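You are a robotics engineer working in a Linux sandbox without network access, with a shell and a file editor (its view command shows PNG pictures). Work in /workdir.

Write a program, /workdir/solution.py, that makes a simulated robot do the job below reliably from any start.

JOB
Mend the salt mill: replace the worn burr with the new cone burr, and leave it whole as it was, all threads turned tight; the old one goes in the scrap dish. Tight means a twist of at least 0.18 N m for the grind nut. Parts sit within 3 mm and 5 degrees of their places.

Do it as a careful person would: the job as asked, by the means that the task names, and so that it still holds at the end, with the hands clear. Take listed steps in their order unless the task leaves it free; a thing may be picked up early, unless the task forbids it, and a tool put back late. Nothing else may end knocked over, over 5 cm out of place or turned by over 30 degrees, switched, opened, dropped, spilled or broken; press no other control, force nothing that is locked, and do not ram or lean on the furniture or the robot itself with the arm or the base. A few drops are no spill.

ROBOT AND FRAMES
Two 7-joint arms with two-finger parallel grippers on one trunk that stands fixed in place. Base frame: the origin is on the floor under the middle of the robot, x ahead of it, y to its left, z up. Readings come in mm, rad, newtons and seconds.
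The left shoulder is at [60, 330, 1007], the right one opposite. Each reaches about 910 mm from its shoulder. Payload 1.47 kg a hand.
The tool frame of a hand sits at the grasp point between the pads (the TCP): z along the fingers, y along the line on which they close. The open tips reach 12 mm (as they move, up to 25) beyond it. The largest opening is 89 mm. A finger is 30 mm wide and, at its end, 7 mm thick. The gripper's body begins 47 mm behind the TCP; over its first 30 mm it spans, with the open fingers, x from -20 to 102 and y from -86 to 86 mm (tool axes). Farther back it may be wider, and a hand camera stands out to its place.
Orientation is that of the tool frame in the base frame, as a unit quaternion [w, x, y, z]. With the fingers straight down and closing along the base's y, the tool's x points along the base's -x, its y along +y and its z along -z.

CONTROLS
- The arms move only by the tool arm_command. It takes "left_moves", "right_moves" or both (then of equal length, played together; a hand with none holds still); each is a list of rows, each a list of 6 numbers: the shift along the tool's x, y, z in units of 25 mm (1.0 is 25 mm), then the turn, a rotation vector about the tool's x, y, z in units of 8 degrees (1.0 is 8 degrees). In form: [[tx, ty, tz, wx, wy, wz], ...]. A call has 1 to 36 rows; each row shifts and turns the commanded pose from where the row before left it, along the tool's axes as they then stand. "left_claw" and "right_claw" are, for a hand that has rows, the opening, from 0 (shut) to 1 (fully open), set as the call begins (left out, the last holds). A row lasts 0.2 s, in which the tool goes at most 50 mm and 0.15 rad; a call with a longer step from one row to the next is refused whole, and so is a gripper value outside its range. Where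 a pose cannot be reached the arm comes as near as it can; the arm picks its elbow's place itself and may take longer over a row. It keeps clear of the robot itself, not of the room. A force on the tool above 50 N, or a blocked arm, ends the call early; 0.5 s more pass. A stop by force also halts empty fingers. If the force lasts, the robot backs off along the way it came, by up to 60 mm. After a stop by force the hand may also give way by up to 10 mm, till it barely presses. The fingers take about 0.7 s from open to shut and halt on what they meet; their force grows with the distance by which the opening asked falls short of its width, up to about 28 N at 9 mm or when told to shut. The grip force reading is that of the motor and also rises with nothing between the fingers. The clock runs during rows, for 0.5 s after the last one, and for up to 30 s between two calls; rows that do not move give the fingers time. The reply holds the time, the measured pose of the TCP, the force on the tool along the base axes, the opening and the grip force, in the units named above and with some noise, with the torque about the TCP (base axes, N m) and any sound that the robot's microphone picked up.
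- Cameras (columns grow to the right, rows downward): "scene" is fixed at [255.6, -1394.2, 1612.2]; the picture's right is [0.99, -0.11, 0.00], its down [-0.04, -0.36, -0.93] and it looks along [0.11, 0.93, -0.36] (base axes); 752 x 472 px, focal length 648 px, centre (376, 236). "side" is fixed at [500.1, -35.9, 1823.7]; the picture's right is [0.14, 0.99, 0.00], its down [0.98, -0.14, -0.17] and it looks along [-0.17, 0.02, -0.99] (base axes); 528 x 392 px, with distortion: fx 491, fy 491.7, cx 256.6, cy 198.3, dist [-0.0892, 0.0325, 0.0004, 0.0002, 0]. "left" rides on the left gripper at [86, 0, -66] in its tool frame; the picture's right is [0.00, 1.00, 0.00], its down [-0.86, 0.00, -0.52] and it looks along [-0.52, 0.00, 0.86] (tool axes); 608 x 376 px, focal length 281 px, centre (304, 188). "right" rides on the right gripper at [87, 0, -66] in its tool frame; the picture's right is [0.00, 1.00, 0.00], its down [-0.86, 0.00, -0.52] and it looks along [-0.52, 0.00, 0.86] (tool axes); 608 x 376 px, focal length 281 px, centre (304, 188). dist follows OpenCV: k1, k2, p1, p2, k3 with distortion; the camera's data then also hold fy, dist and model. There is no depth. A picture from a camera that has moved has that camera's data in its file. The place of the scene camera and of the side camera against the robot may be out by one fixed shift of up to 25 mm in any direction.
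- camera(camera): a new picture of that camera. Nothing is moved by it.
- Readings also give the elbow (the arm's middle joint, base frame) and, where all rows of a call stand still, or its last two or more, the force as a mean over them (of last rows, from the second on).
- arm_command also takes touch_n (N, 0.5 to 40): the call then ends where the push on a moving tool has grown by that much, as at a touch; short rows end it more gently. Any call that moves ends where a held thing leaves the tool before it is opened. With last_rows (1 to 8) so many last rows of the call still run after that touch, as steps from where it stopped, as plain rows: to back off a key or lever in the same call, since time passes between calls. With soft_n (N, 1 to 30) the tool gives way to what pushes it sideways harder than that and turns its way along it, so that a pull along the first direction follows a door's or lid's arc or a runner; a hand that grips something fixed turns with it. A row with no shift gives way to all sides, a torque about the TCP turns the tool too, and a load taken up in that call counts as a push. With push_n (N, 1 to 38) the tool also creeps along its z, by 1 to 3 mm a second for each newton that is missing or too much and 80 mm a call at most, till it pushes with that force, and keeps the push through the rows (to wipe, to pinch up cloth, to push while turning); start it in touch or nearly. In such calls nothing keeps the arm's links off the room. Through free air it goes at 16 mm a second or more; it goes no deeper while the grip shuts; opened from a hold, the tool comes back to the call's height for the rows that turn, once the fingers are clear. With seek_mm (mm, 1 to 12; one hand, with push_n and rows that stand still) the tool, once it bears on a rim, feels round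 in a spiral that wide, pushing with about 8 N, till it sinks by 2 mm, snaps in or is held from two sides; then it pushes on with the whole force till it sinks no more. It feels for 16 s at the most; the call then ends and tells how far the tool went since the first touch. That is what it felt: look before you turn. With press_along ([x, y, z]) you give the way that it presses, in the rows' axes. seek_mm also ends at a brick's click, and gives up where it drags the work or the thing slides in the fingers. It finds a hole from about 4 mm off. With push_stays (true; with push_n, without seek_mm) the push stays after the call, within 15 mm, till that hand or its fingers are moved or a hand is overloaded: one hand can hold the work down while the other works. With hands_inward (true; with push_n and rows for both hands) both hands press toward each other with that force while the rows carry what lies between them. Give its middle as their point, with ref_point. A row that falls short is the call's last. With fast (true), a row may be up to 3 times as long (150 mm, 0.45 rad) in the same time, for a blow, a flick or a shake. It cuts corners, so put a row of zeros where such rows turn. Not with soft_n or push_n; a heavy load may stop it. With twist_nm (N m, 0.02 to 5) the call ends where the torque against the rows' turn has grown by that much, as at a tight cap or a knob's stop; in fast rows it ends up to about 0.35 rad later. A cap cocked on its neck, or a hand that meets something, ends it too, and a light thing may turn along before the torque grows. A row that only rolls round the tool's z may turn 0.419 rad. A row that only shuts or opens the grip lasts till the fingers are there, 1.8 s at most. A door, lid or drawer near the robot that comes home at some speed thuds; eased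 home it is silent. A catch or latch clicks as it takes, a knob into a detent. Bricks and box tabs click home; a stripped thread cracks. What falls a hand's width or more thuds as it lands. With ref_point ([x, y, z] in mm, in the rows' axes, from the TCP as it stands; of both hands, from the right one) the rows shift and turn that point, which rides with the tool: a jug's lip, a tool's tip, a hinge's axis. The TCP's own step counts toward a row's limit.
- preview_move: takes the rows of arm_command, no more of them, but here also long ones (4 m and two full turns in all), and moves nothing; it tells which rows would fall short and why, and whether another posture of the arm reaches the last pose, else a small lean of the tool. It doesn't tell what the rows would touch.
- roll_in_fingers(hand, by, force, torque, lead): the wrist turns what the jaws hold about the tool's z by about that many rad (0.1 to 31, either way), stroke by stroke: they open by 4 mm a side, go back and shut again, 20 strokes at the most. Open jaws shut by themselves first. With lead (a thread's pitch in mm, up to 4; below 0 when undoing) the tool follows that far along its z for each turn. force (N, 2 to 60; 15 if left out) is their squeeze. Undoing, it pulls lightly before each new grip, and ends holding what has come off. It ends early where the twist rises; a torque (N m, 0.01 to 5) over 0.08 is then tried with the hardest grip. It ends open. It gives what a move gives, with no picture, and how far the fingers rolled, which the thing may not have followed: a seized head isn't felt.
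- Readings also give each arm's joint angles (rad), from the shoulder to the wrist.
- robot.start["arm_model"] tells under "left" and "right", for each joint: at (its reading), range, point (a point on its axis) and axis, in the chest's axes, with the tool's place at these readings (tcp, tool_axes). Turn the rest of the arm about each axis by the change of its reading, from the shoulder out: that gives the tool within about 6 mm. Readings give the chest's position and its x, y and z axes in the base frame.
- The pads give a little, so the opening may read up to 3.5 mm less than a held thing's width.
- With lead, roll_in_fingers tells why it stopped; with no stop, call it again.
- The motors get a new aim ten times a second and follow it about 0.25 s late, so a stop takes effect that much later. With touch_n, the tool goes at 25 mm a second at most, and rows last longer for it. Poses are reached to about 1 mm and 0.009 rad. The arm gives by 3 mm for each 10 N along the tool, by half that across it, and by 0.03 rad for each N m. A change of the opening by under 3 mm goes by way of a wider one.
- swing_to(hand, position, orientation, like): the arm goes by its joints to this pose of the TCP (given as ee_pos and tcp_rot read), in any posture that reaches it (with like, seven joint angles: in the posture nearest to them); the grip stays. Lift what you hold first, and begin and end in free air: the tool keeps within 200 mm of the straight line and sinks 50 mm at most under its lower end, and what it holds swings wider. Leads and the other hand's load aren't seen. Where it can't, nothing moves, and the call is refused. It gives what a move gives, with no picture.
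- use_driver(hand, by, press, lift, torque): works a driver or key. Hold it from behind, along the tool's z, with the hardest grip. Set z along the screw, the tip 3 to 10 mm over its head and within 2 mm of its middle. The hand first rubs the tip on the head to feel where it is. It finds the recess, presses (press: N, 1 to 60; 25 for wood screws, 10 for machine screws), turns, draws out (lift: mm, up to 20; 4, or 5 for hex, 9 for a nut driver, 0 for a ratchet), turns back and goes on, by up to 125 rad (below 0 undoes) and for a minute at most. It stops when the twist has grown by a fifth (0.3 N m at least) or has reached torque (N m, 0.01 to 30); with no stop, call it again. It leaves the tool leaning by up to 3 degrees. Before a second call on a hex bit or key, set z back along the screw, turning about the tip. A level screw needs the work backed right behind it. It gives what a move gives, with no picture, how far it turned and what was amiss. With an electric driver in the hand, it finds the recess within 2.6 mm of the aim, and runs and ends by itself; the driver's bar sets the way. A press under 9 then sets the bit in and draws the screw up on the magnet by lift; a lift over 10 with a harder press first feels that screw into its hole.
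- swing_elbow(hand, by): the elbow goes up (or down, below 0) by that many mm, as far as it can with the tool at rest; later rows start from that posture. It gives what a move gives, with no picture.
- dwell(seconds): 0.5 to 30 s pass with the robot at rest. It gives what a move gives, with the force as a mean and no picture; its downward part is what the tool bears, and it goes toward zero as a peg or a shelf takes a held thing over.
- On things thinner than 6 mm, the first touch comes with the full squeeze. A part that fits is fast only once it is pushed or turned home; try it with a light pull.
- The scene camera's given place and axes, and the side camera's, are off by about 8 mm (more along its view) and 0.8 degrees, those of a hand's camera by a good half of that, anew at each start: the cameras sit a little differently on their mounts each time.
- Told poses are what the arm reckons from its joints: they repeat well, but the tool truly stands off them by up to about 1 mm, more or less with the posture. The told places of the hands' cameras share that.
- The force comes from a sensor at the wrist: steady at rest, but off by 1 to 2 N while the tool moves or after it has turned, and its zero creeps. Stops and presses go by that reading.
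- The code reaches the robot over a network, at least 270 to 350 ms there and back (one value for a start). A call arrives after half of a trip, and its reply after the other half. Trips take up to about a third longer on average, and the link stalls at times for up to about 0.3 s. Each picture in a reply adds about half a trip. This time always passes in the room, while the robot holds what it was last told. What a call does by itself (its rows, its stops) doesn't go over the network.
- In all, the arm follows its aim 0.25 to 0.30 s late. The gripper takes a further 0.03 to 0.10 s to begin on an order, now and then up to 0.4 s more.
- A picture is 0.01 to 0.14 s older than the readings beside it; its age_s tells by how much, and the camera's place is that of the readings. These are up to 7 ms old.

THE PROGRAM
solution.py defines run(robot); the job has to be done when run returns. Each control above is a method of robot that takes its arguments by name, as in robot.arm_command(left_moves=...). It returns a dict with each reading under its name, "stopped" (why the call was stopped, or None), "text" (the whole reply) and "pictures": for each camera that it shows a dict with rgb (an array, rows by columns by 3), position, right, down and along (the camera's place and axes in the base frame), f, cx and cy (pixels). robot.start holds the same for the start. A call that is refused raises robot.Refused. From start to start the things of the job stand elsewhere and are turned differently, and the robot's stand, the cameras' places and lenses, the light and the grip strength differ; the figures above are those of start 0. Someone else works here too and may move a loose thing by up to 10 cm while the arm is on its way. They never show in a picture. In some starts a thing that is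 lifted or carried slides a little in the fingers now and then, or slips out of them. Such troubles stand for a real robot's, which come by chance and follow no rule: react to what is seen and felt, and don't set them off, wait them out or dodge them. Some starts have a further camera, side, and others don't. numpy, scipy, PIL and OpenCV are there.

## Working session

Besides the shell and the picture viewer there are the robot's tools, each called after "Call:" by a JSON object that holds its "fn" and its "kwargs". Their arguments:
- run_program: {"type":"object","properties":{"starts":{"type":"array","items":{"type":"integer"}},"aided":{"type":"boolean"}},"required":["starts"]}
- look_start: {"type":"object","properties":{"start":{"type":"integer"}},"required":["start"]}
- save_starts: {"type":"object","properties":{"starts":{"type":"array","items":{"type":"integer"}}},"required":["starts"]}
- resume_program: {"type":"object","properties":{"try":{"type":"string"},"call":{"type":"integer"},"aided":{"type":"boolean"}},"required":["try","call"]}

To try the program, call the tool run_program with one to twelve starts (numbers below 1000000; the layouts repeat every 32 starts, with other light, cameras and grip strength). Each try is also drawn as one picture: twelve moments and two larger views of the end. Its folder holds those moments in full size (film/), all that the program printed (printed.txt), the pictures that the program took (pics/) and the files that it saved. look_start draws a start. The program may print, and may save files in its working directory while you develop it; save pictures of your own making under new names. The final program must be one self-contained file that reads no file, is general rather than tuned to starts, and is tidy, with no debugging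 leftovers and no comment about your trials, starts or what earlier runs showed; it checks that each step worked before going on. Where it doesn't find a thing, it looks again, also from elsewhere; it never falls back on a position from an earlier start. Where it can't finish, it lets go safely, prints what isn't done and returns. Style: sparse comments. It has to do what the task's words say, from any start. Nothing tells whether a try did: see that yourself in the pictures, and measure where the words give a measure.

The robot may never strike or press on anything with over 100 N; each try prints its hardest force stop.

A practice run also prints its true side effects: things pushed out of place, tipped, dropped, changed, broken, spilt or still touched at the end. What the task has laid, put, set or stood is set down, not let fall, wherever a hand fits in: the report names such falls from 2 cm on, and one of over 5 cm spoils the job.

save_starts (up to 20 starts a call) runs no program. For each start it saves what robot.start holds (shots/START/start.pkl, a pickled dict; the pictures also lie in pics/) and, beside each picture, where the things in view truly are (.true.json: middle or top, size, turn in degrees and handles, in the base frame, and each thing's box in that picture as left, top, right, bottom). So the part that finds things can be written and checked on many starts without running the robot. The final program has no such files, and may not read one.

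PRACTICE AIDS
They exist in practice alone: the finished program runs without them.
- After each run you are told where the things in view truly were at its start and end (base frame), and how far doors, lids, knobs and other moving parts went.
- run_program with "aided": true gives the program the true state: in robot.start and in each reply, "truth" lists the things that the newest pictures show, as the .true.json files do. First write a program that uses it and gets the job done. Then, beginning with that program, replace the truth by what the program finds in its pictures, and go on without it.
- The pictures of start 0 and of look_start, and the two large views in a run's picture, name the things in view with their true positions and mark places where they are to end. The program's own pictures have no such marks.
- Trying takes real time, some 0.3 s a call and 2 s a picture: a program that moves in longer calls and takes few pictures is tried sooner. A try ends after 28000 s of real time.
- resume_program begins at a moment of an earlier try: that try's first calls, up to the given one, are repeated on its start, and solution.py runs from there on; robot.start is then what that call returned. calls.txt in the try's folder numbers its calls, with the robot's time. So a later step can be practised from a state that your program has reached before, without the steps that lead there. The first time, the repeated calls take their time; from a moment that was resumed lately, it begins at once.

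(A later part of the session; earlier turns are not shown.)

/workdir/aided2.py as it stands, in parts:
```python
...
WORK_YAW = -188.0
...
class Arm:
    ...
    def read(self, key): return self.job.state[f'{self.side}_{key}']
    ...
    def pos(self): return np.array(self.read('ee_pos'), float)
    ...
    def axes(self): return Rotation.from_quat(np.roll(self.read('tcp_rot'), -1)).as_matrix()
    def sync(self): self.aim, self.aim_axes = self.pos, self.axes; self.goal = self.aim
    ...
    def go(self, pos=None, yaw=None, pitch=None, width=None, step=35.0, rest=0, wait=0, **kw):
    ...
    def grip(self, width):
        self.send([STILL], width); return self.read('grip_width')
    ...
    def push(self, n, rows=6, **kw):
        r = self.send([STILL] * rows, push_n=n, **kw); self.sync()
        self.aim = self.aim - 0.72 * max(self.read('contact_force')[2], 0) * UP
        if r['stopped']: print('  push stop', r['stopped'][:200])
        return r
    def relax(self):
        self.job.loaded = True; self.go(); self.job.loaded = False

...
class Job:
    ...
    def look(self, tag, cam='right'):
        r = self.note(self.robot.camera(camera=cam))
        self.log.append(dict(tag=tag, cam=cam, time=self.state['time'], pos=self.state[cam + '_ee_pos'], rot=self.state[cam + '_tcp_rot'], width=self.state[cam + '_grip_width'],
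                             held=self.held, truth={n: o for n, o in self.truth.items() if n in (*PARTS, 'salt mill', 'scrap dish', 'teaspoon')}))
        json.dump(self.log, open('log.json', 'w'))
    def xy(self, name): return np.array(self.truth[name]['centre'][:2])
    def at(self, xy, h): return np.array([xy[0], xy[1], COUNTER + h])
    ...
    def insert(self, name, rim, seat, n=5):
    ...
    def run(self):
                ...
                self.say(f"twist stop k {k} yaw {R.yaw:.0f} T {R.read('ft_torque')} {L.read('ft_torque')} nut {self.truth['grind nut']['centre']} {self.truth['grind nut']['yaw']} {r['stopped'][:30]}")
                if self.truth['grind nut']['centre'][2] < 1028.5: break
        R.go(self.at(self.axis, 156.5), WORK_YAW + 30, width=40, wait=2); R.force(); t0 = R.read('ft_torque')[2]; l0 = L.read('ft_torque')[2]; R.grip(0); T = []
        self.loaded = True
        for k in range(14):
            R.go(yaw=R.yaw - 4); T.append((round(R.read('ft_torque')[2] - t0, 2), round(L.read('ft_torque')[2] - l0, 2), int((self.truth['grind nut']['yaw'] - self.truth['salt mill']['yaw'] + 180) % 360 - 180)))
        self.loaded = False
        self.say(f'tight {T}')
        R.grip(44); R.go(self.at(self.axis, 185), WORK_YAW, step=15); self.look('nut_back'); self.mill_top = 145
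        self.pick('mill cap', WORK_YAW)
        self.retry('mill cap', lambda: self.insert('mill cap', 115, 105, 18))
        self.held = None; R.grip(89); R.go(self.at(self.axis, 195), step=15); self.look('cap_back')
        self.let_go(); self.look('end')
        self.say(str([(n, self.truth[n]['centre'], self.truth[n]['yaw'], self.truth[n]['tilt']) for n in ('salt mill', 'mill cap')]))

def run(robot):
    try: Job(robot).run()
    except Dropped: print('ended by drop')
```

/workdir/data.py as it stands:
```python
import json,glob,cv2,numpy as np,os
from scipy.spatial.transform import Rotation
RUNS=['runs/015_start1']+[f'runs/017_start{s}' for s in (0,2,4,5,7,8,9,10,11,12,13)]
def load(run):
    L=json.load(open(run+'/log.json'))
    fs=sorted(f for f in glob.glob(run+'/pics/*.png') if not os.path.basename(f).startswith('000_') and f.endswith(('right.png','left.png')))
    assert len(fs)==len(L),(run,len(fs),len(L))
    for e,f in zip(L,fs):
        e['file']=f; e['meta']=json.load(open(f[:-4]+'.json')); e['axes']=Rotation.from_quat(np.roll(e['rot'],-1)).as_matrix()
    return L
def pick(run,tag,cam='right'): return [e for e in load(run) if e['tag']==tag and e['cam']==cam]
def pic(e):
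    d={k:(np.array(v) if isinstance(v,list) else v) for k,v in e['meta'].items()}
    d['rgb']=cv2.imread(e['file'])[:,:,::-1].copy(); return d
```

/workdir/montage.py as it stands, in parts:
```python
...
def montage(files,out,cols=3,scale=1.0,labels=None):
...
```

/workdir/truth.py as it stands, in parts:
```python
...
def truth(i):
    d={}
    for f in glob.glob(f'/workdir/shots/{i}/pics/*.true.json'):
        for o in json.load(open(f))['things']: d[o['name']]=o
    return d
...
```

```bash
cd /workdir
python3 - <<'E'
src=open('aided2.py').read()
src=src[:src.index('def run(robot):')]
src+='''
def run(robot):
    J=Job(robot); R,L=J.right,J.left
    y=np.degrees(np.arctan2(-R.axes[0,1],R.axes[1,1])); R.yaw=y+360*round((WORK_YAW-y)/360)
    ax=np.array([487.3,19.8]); R.grip(44); R.go(J.at(ax,180),WORK_YAW); J.look('x')
    yw=lambda n:int(J.truth[n]['yaw'])
    def tighten(n):
        for s in range(n):
            J.loaded=False
            R.go(J.at(ax,156.5),WORK_YAW+70,width=40,wait=2); t0=R.read('ft_torque')[2]; l0=L.read('ft_torque')[2]; R.grip(0); J.loaded=True; T=[]
            for k in range(10):
                R.go(yaw=R.yaw-13); T.append(f"{(R.read('ft_torque')[2]-t0-L.read('ft_torque')[2]+l0)/2:.2f}/{yw('grind nut')}")
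            print(*T,'burr',yw('cone burr'),J.truth['grind nut']['centre'][2])
    tighten(3)
    z=156.5
    for k in range(18):
        J.loaded=False; R.go(J.at(ax,z),WORK_YAW-80,width=40,wait=2); R.grip(0); z+=.44; J.loaded=True
        R.go(J.at(ax,z),WORK_YAW+80)
        if k<2: print('undo',k,yw('grind nut'),yw('cone burr'))
        if k>11:
            z0=R.pos[2]; f=R.go(J.at(ax,z+4),rest=3)['right_mean force'][2]; print('pull',k,f,round(R.pos[2]-z0,1),yw('grind nut'))
            if f>-2.5 and R.pos[2]-z0>2.2: break
            R.go(J.at(ax,z))
    R.go(J.at(ax,z-4),step=2.5,touch_n=2); R.push(4); print('mouth',R.pos[2]-890-25.5,yw('grind nut')); R.relax(); z=162.5
    for k in range(13):
        J.loaded=False; R.go(J.at(ax,z),WORK_YAW+80,width=40,wait=2); R.grip(0); z-=.44; J.loaded=True
        R.go(J.at(ax,z),WORK_YAW-80)
    print('13 strokes',yw('grind nut'),yw('cone burr'))
    tighten(2)
'''
open('solution.py','w').write(src)
E
```

```text
(no output)
```

Call:
{"fn": "resume_program", "kwargs": {"try": "017_start0", "call": 251, "aided": true}}

```text
start 0: the program ran to its end; ended at 778 s after 171 calls; force stops 0; side effects: sm body is still touched; sm burr is still touched; sm nut is still touched; picture: runs/021_start0/film.png
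truly, at the start (base frame, mm): salt mill middle [488.0, 19.0, 962.0], turned -90.0 degrees; cone burr middle [568.0, 72.0, 903.0], turned -152.0 degrees; mill cap middle [488.0, 19.0, 1020.0], turned -90.0 degrees; scrap top [506.0, -131.0, 894.0], turned 116.0 degrees; scrap dish middle [506.0, -131.0, 900.0], turned 116.0 degrees; teaspoon middle [670.0, 100.0, 897.0], turned -90.0 degrees
truly, at the end (base frame, mm): salt mill middle [487.0, 20.0, 962.0], turned -88.0 degrees; cone burr middle [487.0, 20.0, 1008.0], turned 155.0 degrees; grind nut middle [487.0, 20.0, 1028.0], turned 165.0 degrees; mill cap middle [564.0, -270.0, 915.0], turned -89.0 degrees; worn burr middle [506.0, -131.0, 907.0], turned -85.0 degrees; scrap top [506.0, -131.0, 894.0], turned 116.0 degrees; scrap dish middle [506.0, -131.0, 900.0], turned 116.0 degrees; teaspoon middle [670.0, 100.0, 897.0], turned -90.0 degrees; kettle switch middle [763.0, 62.0, 928.0], turned to 0.0 degrees (shut 0.0, open 14.0); kitchen scale tare button middle [704.0, -195.0, 909.0], slid to -0.0 (shut 0.0, open 2.0); kitchen scale middle [790.0, -140.0, 899.0], turned -90.0 degrees; kettle middle [860.0, 86.0, 1004.0], turned -90.0 degrees; kettle lid middle [861.0, 114.0, 1105.0], turned to -0.0 degrees (shut 0.0, open 82.0); kettle base middle [860.0, 118.0, 901.0], turned -90.0 degrees; cereal bowl middle [740.0, -330.0, 921.0], turned -90.0 degrees; store cupboard door middle [443.0, 50.0, 519.0], turned to 0.0 degrees (shut 0.0, open 100.0)
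truly, parts that move: kettle switch turns from 0 (shut) to 14 (open) degrees: 0 at the start, 0 to 0 on the way, 0 at the end; kitchen scale tare button slides from 0 (shut) to 2 (open) mm: -0 at the start, -0 to -0 on the way, -0 at the end; kettle lid turns from 0 (shut) to 82 (open) degrees: -0 at the start, -0 to -0 on the way, -0 at the end; store cupboard door turns from 0 (shut) to 100 (open) degrees: 0 at the start, 0 to 0 on the way, 0 at the end
0.33/-136 0.18/-136 0.47/-137 0.21/-137 0.26/-138 0.29/-142 0.22/-148 0.24/-148 0.34/-157 0.31/-163 burr 155 1028.0
0.35/-168 0.15/-168 0.38/-169 0.26/-170 0.15/-170 0.37/-175 0.21/-177 0.21/-177 0.26/-179 0.10/-179 burr 155 1028.0
0.15/-179 0.29/179 0.17/179 0.30/178 0.24/174 0.12/174 0.34/172 0.16/172 0.27/172 0.30/169 burr 155 1028.0
undo 0 179 156
undo 1 -179 156
pull 12 -5.49 1.6 -176
pull 13 -5.31 1.6 -176
pull 14 -5.02 1.6 -176
pull 15 -5.48 1.6 -175
pull 16 -5.36 1.6 -175
pull 17 -5.19 1.5 -175
mouth 138.5 -175
13 strokes -177 156
0.26/-178 0.36/-179 0.15/-179 0.41/179 0.26/177 0.20/177 0.36/175 0.19/175 0.38/174 0.26/173 burr 155 1028.0
0.18/173 0.35/172 0.31/170 0.12/170 0.36/168 0.23/168 0.32/167 0.29/165 0.13/166 0.34/165 burr 155 1028.0
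```

```bash
cd /workdir
awk '$2>299 && $2<312' runs/017_start0/calls.txt | tr '\n' ';'; python3 - <<'E'
from data import *
for r in RUNS:
    o=[]
    for e in load(r):
        if e['tag'] in('burr_on','nut_back'): o.append(e['truth']['cone burr']['yaw'])
        if e['tag']=='nut_back': o.append(('nut',(e['truth']['grind nut']['yaw']-e['truth']['salt mill']['yaw']+180)%360-180,'burr-mill',(o[0]-e['truth']['salt mill']['yaw'])%360))
    print(r[-7:],o)
src=open('aided2.py').read()
src=src[:src.index('def run(robot):')]
src+='''
def run(robot):
    J=Job(robot); R,L=J.right,J.left
    y=np.degrees(np.arctan2(-R.axes[0,1],R.axes[1,1])); R.yaw=y+360*round((WORK_YAW-y)/360)
    ax=np.array([487.3,19.8]); J.axis=ax; J.mill_top=144; J.look('x')
    yw=lambda n:int(J.truth[n]['yaw'])
    def height(tag):
        R.go(J.at(ax,178),WORK_YAW,width=12); R.go(J.at(ax,160),step=10); R.go(J.at(ax,150),step=2,touch_n=1.5); R.push(3); h=R.pos[2]-890; f=R.read('contact_force')[2]
        R.relax(); R.go(J.at(ax,178)); print(tag,round(h,2),f,J.truth['cone burr']['centre'],yw('cone burr'))
    height('before'); height('before')
    R.go(J.at(ax,178),width=46); R.go(J.at(ax,142),step=15); R.grip(0); J.loaded=True
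    R.go(yaw=WORK_YAW+25,push_n=3); R.go(yaw=WORK_YAW,push_n=3); R.sync(); R.grip(46); J.loaded=False
    R.go(J.at(ax,178)); height('after'); height('after')
    J.truth['grind nut']={'name':'grind nut','centre':[614,-191,897],'tilt':0,'yaw':0}; J.parked={'grind nut':0}
    J.truth['scrap dish']={'centre':[506,-131,900],'yaw':0}; J.truth['salt mill']={'centre':[487,20,962],'yaw':-88}
    J.pick('grind nut',WORK_YAW); J.insert('grind nut',144,137); J.held=None; z=162.5; print('catch',yw('grind nut'),yw('cone burr'))
    for k in range(13):
        J.loaded=False; R.go(J.at(ax,z),WORK_YAW+80,width=40,wait=2); R.grip(0); z-=.44; J.loaded=True
        R.go(J.at(ax,z),WORK_YAW-80)
    print('13 strokes',yw('grind nut'),yw('cone burr'))
    for s in range(2):
        J.loaded=False
        R.go(J.at(ax,158.5),WORK_YAW+70,width=40,wait=2); t0=R.read('ft_torque')[2]; l0=L.read('ft_torque')[2]; R.grip(0); J.loaded=True; T=[]
        for k in range(14):
            R.go(yaw=R.yaw-10); T.append(f"{(R.read('ft_torque')[2]-t0-L.read('ft_torque')[2]+l0)/2:.2f}/{yw('grind nut')}")
        print(*T,'burr',yw('cone burr'))
'''
open('solution.py','w').write(src)
E
```

```text
169 299.6 s arm_command;170 300.7 s arm_command;171 301.9 s arm_command;172 303.3 s arm_command;173 303.7 s camera;174 305.1 s arm_command;175 307.9 s arm_command;176 310.1 s arm_command;177 310.5 s camera;_start1 [-125.0, -143.0, ('nut', -25.0, 'burr-mill', 335.0)]
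_start0 [-143.0, 156.0, ('nut', -39.0, 'burr-mill', 305.0)]
_start2 [156.0, 151.0, ('nut', -33.0, 'burr-mill', 264.0)]
_start4 [167.0, 166.0, ('nut', -27.0, 'burr-mill', 230.0)]
_start5 [-178.0, -178.0, ('nut', -23.0, 'burr-mill', 211.0)]
_start7 [35.0, 35.0, ('nut', -48.0, 'burr-mill', 167.0)]
_start8 [142.0, 142.0, ('nut', -28.0, 'burr-mill', 185.0)]
_start9 [-115.0, -133.0, ('nut', -29.0, 'burr-mill', 354.0)]
start10 [117.0, 117.0, ('nut', -26.0, 'burr-mill', 203.0)]
start11 [-176.0, -176.0, ('nut', -31.0, 'burr-mill', 253.0)]
start12 [30.0, 29.0, ('nut', -25.0, 'burr-mill', 58.0)]
start13 [140.0, 139.0, ('nut', -27.0, 'burr-mill', 249.0)]
```

Call:
{"fn": "resume_program", "kwargs": {"try": "017_start0", "call": 173, "aided": true}}

```text
start 0: the program ran to its end; ended at 512 s after 122 calls; force stops 0; side effects: sm body is still touched; sm nut is still touched; picture: runs/022_start0/film.png
truly, at the start (base frame, mm): salt mill middle [488.0, 19.0, 962.0], turned -90.0 degrees; cone burr middle [568.0, 72.0, 903.0], turned -152.0 degrees; mill cap middle [488.0, 19.0, 1020.0], turned -90.0 degrees; scrap top [506.0, -131.0, 894.0], turned 116.0 degrees; scrap dish middle [506.0, -131.0, 900.0], turned 116.0 degrees; teaspoon middle [670.0, 100.0, 897.0], turned -90.0 degrees
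truly, at the end (base frame, mm): salt mill middle [487.0, 19.0, 962.0], turned -89.0 degrees; cone burr middle [487.0, 19.0, 1008.0], turned -150.0 degrees; grind nut middle [487.0, 19.0, 1028.0], turned -117.0 degrees; mill cap middle [564.0, -270.0, 915.0], turned -89.0 degrees; worn burr middle [506.0, -131.0, 907.0], turned -85.0 degrees; scrap top [506.0, -131.0, 894.0], turned 116.0 degrees; scrap dish middle [506.0, -131.0, 900.0], turned 116.0 degrees; teaspoon middle [670.0, 100.0, 897.0], turned -90.0 degrees; kettle switch middle [763.0, 62.0, 928.0], turned to 0.0 degrees (shut 0.0, open 14.0); kitchen scale tare button middle [704.0, -195.0, 909.0], slid to -0.0 (shut 0.0, open 2.0); kitchen scale middle [790.0, -140.0, 899.0], turned -90.0 degrees; kettle middle [860.0, 86.0, 1004.0], turned -90.0 degrees; kettle lid middle [861.0, 114.0, 1105.0], turned to -0.0 degrees (shut 0.0, open 82.0); kettle base middle [860.0, 118.0, 901.0], turned -90.0 degrees; cereal bowl middle [740.0, -330.0, 921.0], turned -90.0 degrees; store cupboard door middle [443.0, 50.0, 519.0], turned to 0.0 degrees (shut 0.0, open 100.0)
truly, parts that move: kettle switch turns from 0 (shut) to 14 (open) degrees: 0 at the start, 0 to 0 on the way, 0 at the end; kitchen scale tare button slides from 0 (shut) to 2 (open) mm: -0 at the start, -0 to -0 on the way, -0 at the end; kettle lid turns from 0 (shut) to 82 (open) degrees: -0 at the start, -0 to -0 on the way, -0 at the end; store cupboard door turns from 0 (shut) to 100 (open) degrees: 0 at the start, 0 to 0 on the way, 0 at the end; cutlery drawer slides from 0 (shut) to 420 (open) mm: 0 at the start, 0 to 0 on the way, 0 at the end; cloth drawer slides from 0 (shut) to 420 (open) mm: 0 at the start, 0 to 0 on the way, 0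 at the end
before 157.4 3.2 [488.0, 20.0, 1008.0] -143
before 157.6 3.1 [488.0, 20.0, 1008.0] -143
after 157.4 3.0 [487.0, 20.0, 1008.0] -143
after 157.5 3.2 [488.0, 20.0, 1008.0] -143
[373] insert grind nut touch 138.4 push 138.4 end 138.4 seat 137 F [1.1, -0.4, 4.4] [487.0, 20.0, 1034.0] 0
   relaxed [0.6, 0.0, 0.5]
catch -86 -143
13 strokes -6 -150
0.04/-16 0.05/-26 -0.01/-35 0.05/-45 0.02/-56 0.03/-66 0.07/-76 0.12/-85 0.21/-96 0.27/-105 0.20/-107 0.09/-107 0.37/-110 0.26/-114 burr -150
0.21/-114 0.36/-115 0.07/-115 0.22/-115 0.36/-115 0.21/-115 0.20/-115 0.37/-116 0.21/-116 0.12/-116 0.37/-116 0.21/-116 0.12/-116 0.36/-117 burr -150
```

```bash
cd /workdir
cat > vis0.py <<'E'
import cv2, numpy as np
from scipy.spatial.transform import Rotation
from data import *
COUNTER=890.
class View:
    def __init__(s,e,mount=np.zeros(6)):
        p=pic(e); s.rgb=p['rgb']; s.f=p['f']; s.c=np.array([p['cx'],p['cy']])
        s.told=np.array(p['position']),np.array([p['right'],p['down'],p['along']]).T
        s.tcp=np.array(e['pos']); s.tool=e['axes']; s.width=e['width']; s.mount=mount
    def project(s,P,mount=None):
        m=s.mount if mount is None else mount
        q=((P-s.told[0])@s.told[1]-m[:3])@Rotation.from_rotvec(m[3:]).as_matrix()
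        return s.f*q[...,:2]/np.maximum(q[...,2:],1)+s.c-0.5
    def plane(s,img,xy,h,half,step):
        t=np.arange(-half,half+step/2,step); X,Y=np.meshgrid(t+xy[0],t+xy[1],indexing='ij')
        uv=s.project(np.stack([X,Y,np.full_like(X,COUNTER+h)],-1)).astype(np.float32)
        return cv2.remap(img,uv,None,cv2.INTER_CUBIC)
E
python3 - <<'E'
from vis0 import *; from montage import montage
fs=[];lab=[]
for r in (RUNS[1],RUNS[7],RUNS[3]):
    for t,n,h,k in [('cap_held','salt mill',155,0),('cap_held','salt mill',155,1),('bare_above','salt mill',115,0),('bare_held','salt mill',115,0),('nut_on','salt mill',115,0),('over_mill cap','mill cap',None,0)]:
        e=pick(r,t)[k]; v=View(e); c=e['truth'][n]['centre']
        if h is None: h=c[2]+25-890
        im=v.plane(v.rgb,c,h,36,0.3); im=np.clip(im*(200/np.percentile(im,98)),0,255).astype(np.uint8)
        fs.append(im[:,:,::-1]); lab.append(r[-2:]+t)
montage(fs,'v/m.png',6,1.0,lab)
E
```

```text
(no output)
```

View /workdir/v/m.png

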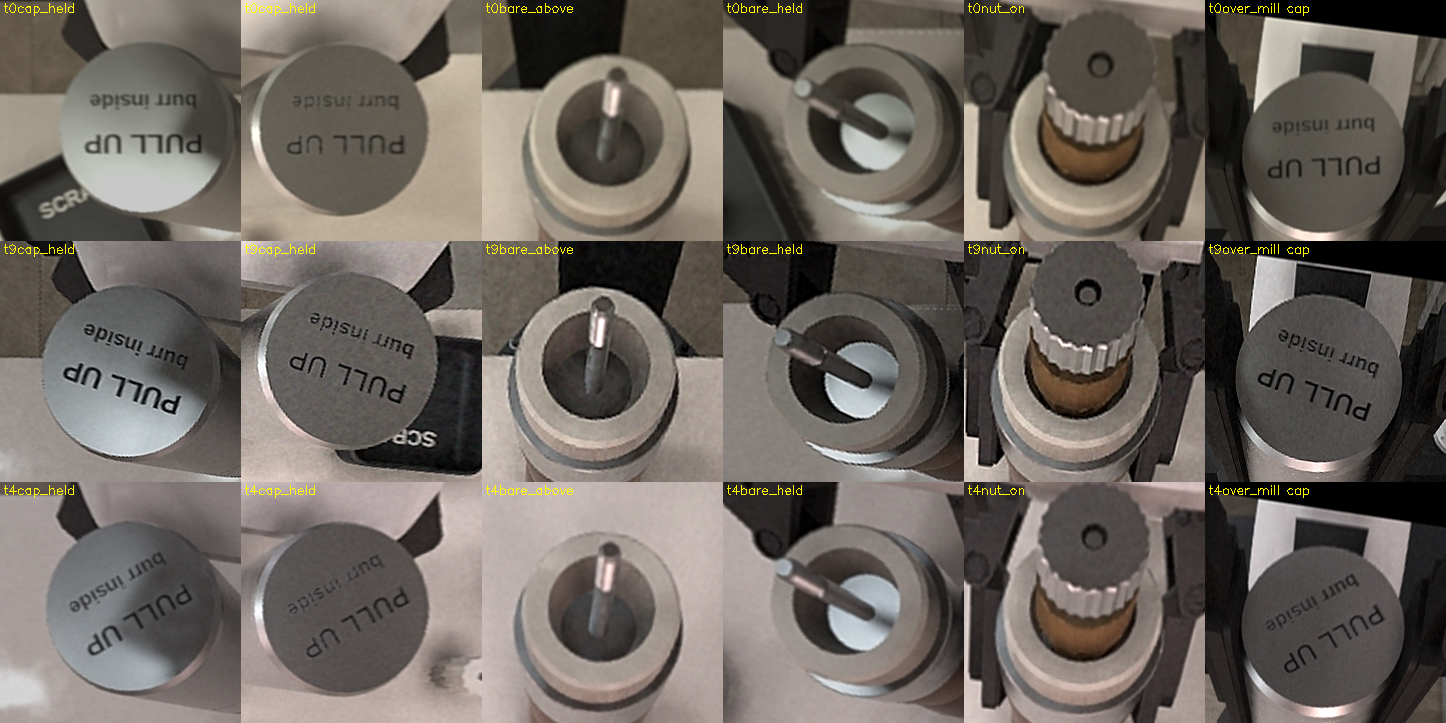

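```bash
cd /workdir && cat > vis1.py <<'E'
from collections import namedtuple

import cv2
import numpy as np
from scipy.optimize import least_squares
from scipy.spatial.transform import Rotation

COUNTER = 890.0
UP = np.array([0.0, 0.0, 1.0])

Part = namedtuple('Part', 'name radius foot height face hole sink')
CAP = Part('cap', 28.0, 28.0, 50.0, 26.0, 0.0, -12.0)
NUT = Part('grind nut', 14.0, 14.0, 14.0, 13.5, 3.5, 14.0)
WORN = Part('worn burr', 14.5, 11.0, 26.0, 14.0, 3.6, 13.5)
NEW = Part('new burr', 14.5, 11.0, 26.0, 14.0, 3.6, 13.5)
SEAT, RING_TOP, SHAFT_TOP = 105.0, 115.0, 144.0


def at(xy, height=0.0):
    return np.array([xy[0], xy[1], COUNTER + height])


def grid(centre, half, step):
    x, y = np.meshgrid(*[np.arange(-h, h + step / 2, step) for h in np.broadcast_to(half, 2)], indexing='ij')
    return np.stack([x, y, 0 * x], -1) + centre


def arc(radius, height, middle=0.0, half=np.pi, count=40):
    angle = middle + half * (2 * np.arange(count) + 1 - count) / count
    c, s = np.cos(angle), np.sin(angle)
    return np.column_stack([radius * c, radius * s, np.full(count, height), -s, c, 0 * c])


def sides(eye, low, high, count=10):
    """Where a cone between two (radius, height) circles is seen against its background."""
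    lines = []
    for sign in (1, -1):
        angle = np.arctan2(eye[1], eye[0]) + sign * np.arccos(min(high[0] / np.hypot(*eye[:2]), 1))
        a, b = [np.array([r * np.cos(angle), r * np.sin(angle), h]) for r, h in (low, high)]
        lines.append(np.hstack([np.linspace(a, b, count), np.tile((b - a) / np.linalg.norm(b - a), (count, 1))]))
    return np.vstack(lines)


def finger_boxes(width):
    tip = 26.5 - 14.5 * (width / 89) ** 2.4
    half = width / 2
    return [((-15, 15), (half, half + 7), (-25, tip)), ((-15, 15), (half + 6, half + 14), (-40, tip - 14)),
            ((-19, 19), (half + 4, half + 34), (-58, tip - 48))]


class View:
    """A picture of the working hand's camera, with the tool's pose and the camera's mounting error."""

    def __init__(self, picture, tcp, axes, width, mount):
        self.tcp, self.axes, self.mount = tcp, axes, mount
        self.origin = np.array(picture['position'], float)
        self.frame = np.array([picture['right'], picture['down'], picture['along']], float).T
        self.focal, self.centre = picture['f'], np.array([picture['cx'], picture['cy']]) - 0.5
        self.rgb = cv2.GaussianBlur(picture['rgb'].astype(np.float32), (0, 0), 0.8)
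        self.grey = self.rgb.mean(2)
        hidden = np.zeros(self.grey.shape, np.uint8)
        for box in finger_boxes(width):
            for sign in (1, -1):
                corners = np.stack(np.meshgrid(*box), -1).reshape(-1, 3) * [1, sign, 1]
                pixels = self.project(corners @ axes.T + tcp).astype(np.int32)
                cv2.fillConvexPoly(hidden, cv2.convexHull(pixels), 1)
        margin = 5 if mount.any() else 25
        self.seen = 1 - cv2.dilate(hidden, np.ones((margin, margin), np.uint8)).astype(np.float32)
        light = np.log(self.rgb + 0.15 * np.percentile(self.grey, 80))
        gx, gy = cv2.Sobel(light, -1, 1, 0, scale=0.125), cv2.Sobel(light, -1, 0, 1, scale=0.125)
        xx, yy, xy = (gx * gx).mean(2), (gy * gy).mean(2), (gx * gy).mean(2)
        energy = cv2.GaussianBlur(xx + yy, (0, 0), 1.8) + 3 * np.percentile(xx + yy, 30) + 0.012 ** 2
        self.edges = np.dstack([(xx - yy) / energy * self.seen, 2 * xy / energy * self.seen, self.seen])

    @property
    def eye(self):
        return self.origin + self.frame @ self.mount[:3]

    def project(self, points, mount=None):
        mount = self.mount if mount is None else mount
        frame = self.frame @ Rotation.from_rotvec(mount[3:]).as_matrix()
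        p = (points - self.origin - self.frame @ mount[:3]) @ frame
        return self.focal * p[..., :2] / np.maximum(p[..., 2:], 1) + self.centre

    def sample(self, image, points):
        pixels = self.project(points).astype(np.float32)
        flat = pixels.reshape(-1, pixels.shape[-2], 2)
        values = np.concatenate([cv2.remap(image, flat[i:i + 30000], None, cv2.INTER_LINEAR) for i in range(0, len(flat), 30000)])
        return values.reshape(pixels.shape[:-1] + image.shape[2:])

    def match(self, outline, spots):
        """How well the picture's edges run along an outline put at each of the spots."""
        points = spots[..., None, :] + outline[:, :3]
        u, v = np.moveaxis(self.project(points + outline[:, 3:]) - self.project(points), -1, 0)
        c, s, seen = np.moveaxis(self.sample(self.edges, points), -1, 0)
        along = (c * (v * v - u * u) - 2 * s * u * v) / (u * u + v * v + 1e-9)
        return along.sum(-1) / np.maximum(seen.sum(-1), 0.7 * len(outline))

    def fit(self, outline, guess, half, heights=(0.0,)):
        """The best place for an outline near a guess, and its score."""
        step = np.linalg.norm(guess - self.eye) / self.focal * 1.5
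        spots = np.concatenate([grid(guess + h * UP, half, step).reshape(-1, 3) for h in heights])
        for _ in range(3):
            scores = self.match(outline, spots)
            best = spots[scores.argmax()]
            spots, step = grid(best, step, step / 4).reshape(-1, 3), step / 4
        return best, scores.max()


def face(part):
    return np.vstack([arc(part.face, 0.0, count=48)] + [arc(part.hole, 0.0, count=32)] * bool(part.hole))


def calibrate(views, pixels, guess):
    """The camera's mounting error and the place of a point that all views show."""
    def misfit(x):
        point = guess + [x[6], x[7], 0]
        errors = [v.project(point, x[:6]) - p for v, p in zip(views, pixels)]
        return np.r_[np.ravel(errors), 0.4 * x[:3] / 5, 0.4 * x[3:6] / 0.008]
    result = least_squares(misfit, np.zeros(8), x_scale=[1, 1, 1, 0.005, 0.005, 0.005, 1, 1], loss='soft_l1')
    x = result.x
    return x[:6], guess + [x[6], x[7], 0], np.linalg.norm(result.fun[:-6].reshape(-1, 2), axis=1)
E
cat > t1.py <<'E'
from vis1 import *; import data, pickle
np.set_printoptions(precision=2,suppress=True,linewidth=200)
def view(e,m): return View(data.pic(e),np.array(e['pos']),e['axes'],e['width'],m)
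if __name__=='__main__':
  M={}
  for r in data.RUNS:
    L=data.load(r); m=np.zeros(6)
    es=[e for e in L if e['cam']=='right' and e['tag'] in('survey','cap_above','cap_held','cap_back','far_mill cap','near_mill cap','put_mill cap')]
    for it in range(2):
        V=[];P=[];T=[];S=[]
        for e in es:
            v=view(e,m); c=np.array(e['truth']['mill cap']['centre'])+25*UP
            if v.sample(v.seen,c+arc(26,0)[:,:3]).mean()<0.8: continue
            p,s=v.fit(face(CAP),c,14 if it==0 else 4,(-6,-3,0,3,6) if it==0 else (-1,0,1))
            V.append(v);P.append(v.project(p));T.append(c);S.append(s)
        f=lambda x:np.r_[np.ravel([v.project(t,x)-p for v,p,t in zip(V,P,T)]),x[:3]/5,x[3:]/0.008]
        res=least_squares(f,m,x_scale=[1,1,1,.005,.005,.005],loss='soft_l1'); m=res.x
    M[r]=m; print(r[-7:],m[:3],np.degrees(m[3:]),'res',np.linalg.norm(res.fun[:-6].reshape(-1,2),axis=1).round(1),'minscore',round(min(S),2))
  pickle.dump(M,open('mounts.pkl','wb'))
E
time python3 t1.py
```

```text
_start1 [-0.85  1.46 -6.73] [-0.08 -0.05 -0.17] res [0.3 1.  0.9 0.7 0.2 0.6 0.6 0.1] minscore 1.53
_start0 [ 1.41  5.05 -2.45] [ 0.1  -0.01  0.15] res [0.4 1.7 1.1 1.8 0.6 0.1 0.5 0.8] minscore 1.3
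_start2 [-0.13 -5.05  0.43] [-0.18 -0.16  0.31] res [0.1 0.8 0.9 0.6 0.9 1.2 0.3 0.7 1.1] minscore 1.17
_start4 [-0.59  1.2  -4.88] [-0.48  0.34 -0.73] res [0.8 0.5 1.7 1.9 0.8 0.1 0.1 0.5] minscore 1.09
_start5 [-0.19  3.57 -6.04] [-0.   -0.06 -0.06] res [0.5 1.2 1.4 0.2 0.4 0.6 1.6] minscore 0.98
_start7 [ 1.03  2.3  -7.4 ] [-0.17  0.19 -0.03] res [0.1 0.1 0.2 1.  1.9 0.6 0.2 0.3 0.8] minscore 1.37
_start8 [ 2.27  0.28 -7.73] [-0.3  -0.04  0.32] res [0.6 0.4 0.3 2.3 1.6 1.1 1.  0.9 0.5] minscore 1.22
_start9 [-1.47  2.72 -1.37] [ 0.21 -0.16 -0.22] res [0.5 0.4 0.2 1.5 0.7 0.9 0.7 1.1] minscore 1.43
start10 [-1.65  2.74 -0.49] [-0.25 -0.37  0.65] res [0.9 1.6 1.2 2.  1.3 0.  0.9 0.7] minscore 1.07
start11 [-2.77 -0.43 -1.84] [-0.3   0.33  0.01] res [0.8 0.5 0.9 2.1 1.6 0.3 0.4 0.3 0.7] minscore 0.97
start12 [-1.45 -2.12  2.29] [ 0.03  0.43 -0.16] res [0.8 0.1 0.5 0.6 0.2 0.5 0.4 0.5 0.4] minscore 1.37
start13 [0.04 2.54 2.19] [-0.    0.05 -0.15] res [0.2 0.6 1.8 1.5 0.6 0.7 0.1 0.8] minscore 0.9
real	0m20.493s
user	0m19.054s
sys	0m1.530s
```

```bash
cd /workdir && cat > t2.py <<'E'
from t1 import *
M=pickle.load(open('mounts.pkl','rb'))
def cases(tags,name,top):
    for r in data.RUNS:
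        for e in data.load(r):
            if e['cam']=='right' and e['tag'] in tags and name in e['truth'] and e['truth'][name]['tilt']<2:
                c=np.array(e['truth'][name]['centre'],float); c[2]+=top
                yield r,e,view(e,M[r]),c
if __name__=='__main__':
  for tags,name,top,radii in [(('near_grind nut','nut_on','nut_back','grip_grind nut'),'grind nut',7,[3,3.25,3.5,3.75,4,13,13.25,13.5,13.75,14]),
     (('near_cone burr','put_cone burr','grip_cone burr'),'cone burr',13,[3,3.25,3.5,3.75,4,13,13.5,14,14.5]),
     (('worn_on','grip_worn burr'),'worn burr',13,[13,13.5,14,14.5]),
     (('bare_above','bare_held'),'salt mill',43,[15.5,16,16.5,17,21,21.5,22,22.5,23]),
     (('cap_held','near_mill cap'),'mill cap',25,[25.5,25.75,26,26.25,26.5])]:
    C=list(cases(tags,name,top)); out=[]
    for rad in radii:
        F=[v.fit(arc(rad,0,count=60),c,1.5) for r,e,v,c in C]
        out.append(f"{rad}:{np.median([f[1] for f in F]):.2f}")
    print(name,len(C),*out)
  from montage import montage
  ims=[]
  for t in ('cap_above','nut_on','over_grind nut','over_mill cap'):
    r=data.RUNS[1]; e=data.pick(r,t)[0]; v=view(e,M[r]); im=np.clip(v.rgb[:,:,::-1]*1.8,0,255).astype(np.uint8).copy()
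    cv2.drawContours(im,cv2.findContours((v.seen<.5).astype(np.uint8),cv2.RETR_LIST,cv2.CHAIN_APPROX_NONE)[0],-1,(0,0,255),1); ims.append(im[150:])
  montage(ims,'v/m.png',2,1.0)
E
time python3 t2.py
```

```text
grind nut 50 3:1.69 3.25:1.76 3.5:1.39 3.75:0.95 4:0.74 13:1.21 13.25:1.17 13.5:0.99 13.75:0.92 14:0.86
cone burr 61 3:2.07 3.25:1.92 3.5:1.41 3.75:0.95 4:0.75 13:0.70 13.5:0.88 14:0.82 14.5:0.64
worn burr 24 13:0.77 13.5:1.02 14:1.22 14.5:0.97
salt mill 36 15.5:0.95 16:1.39 16.5:1.89 17:1.39 21:0.65 21.5:0.63 22:0.61 22.5:0.65 23:0.72
mill cap 36 25.5:0.84 25.75:0.97 26:1.20 26.25:1.51 26.5:1.58
real	0m15.236s
user	0m14.009s
sys	0m1.246s
```

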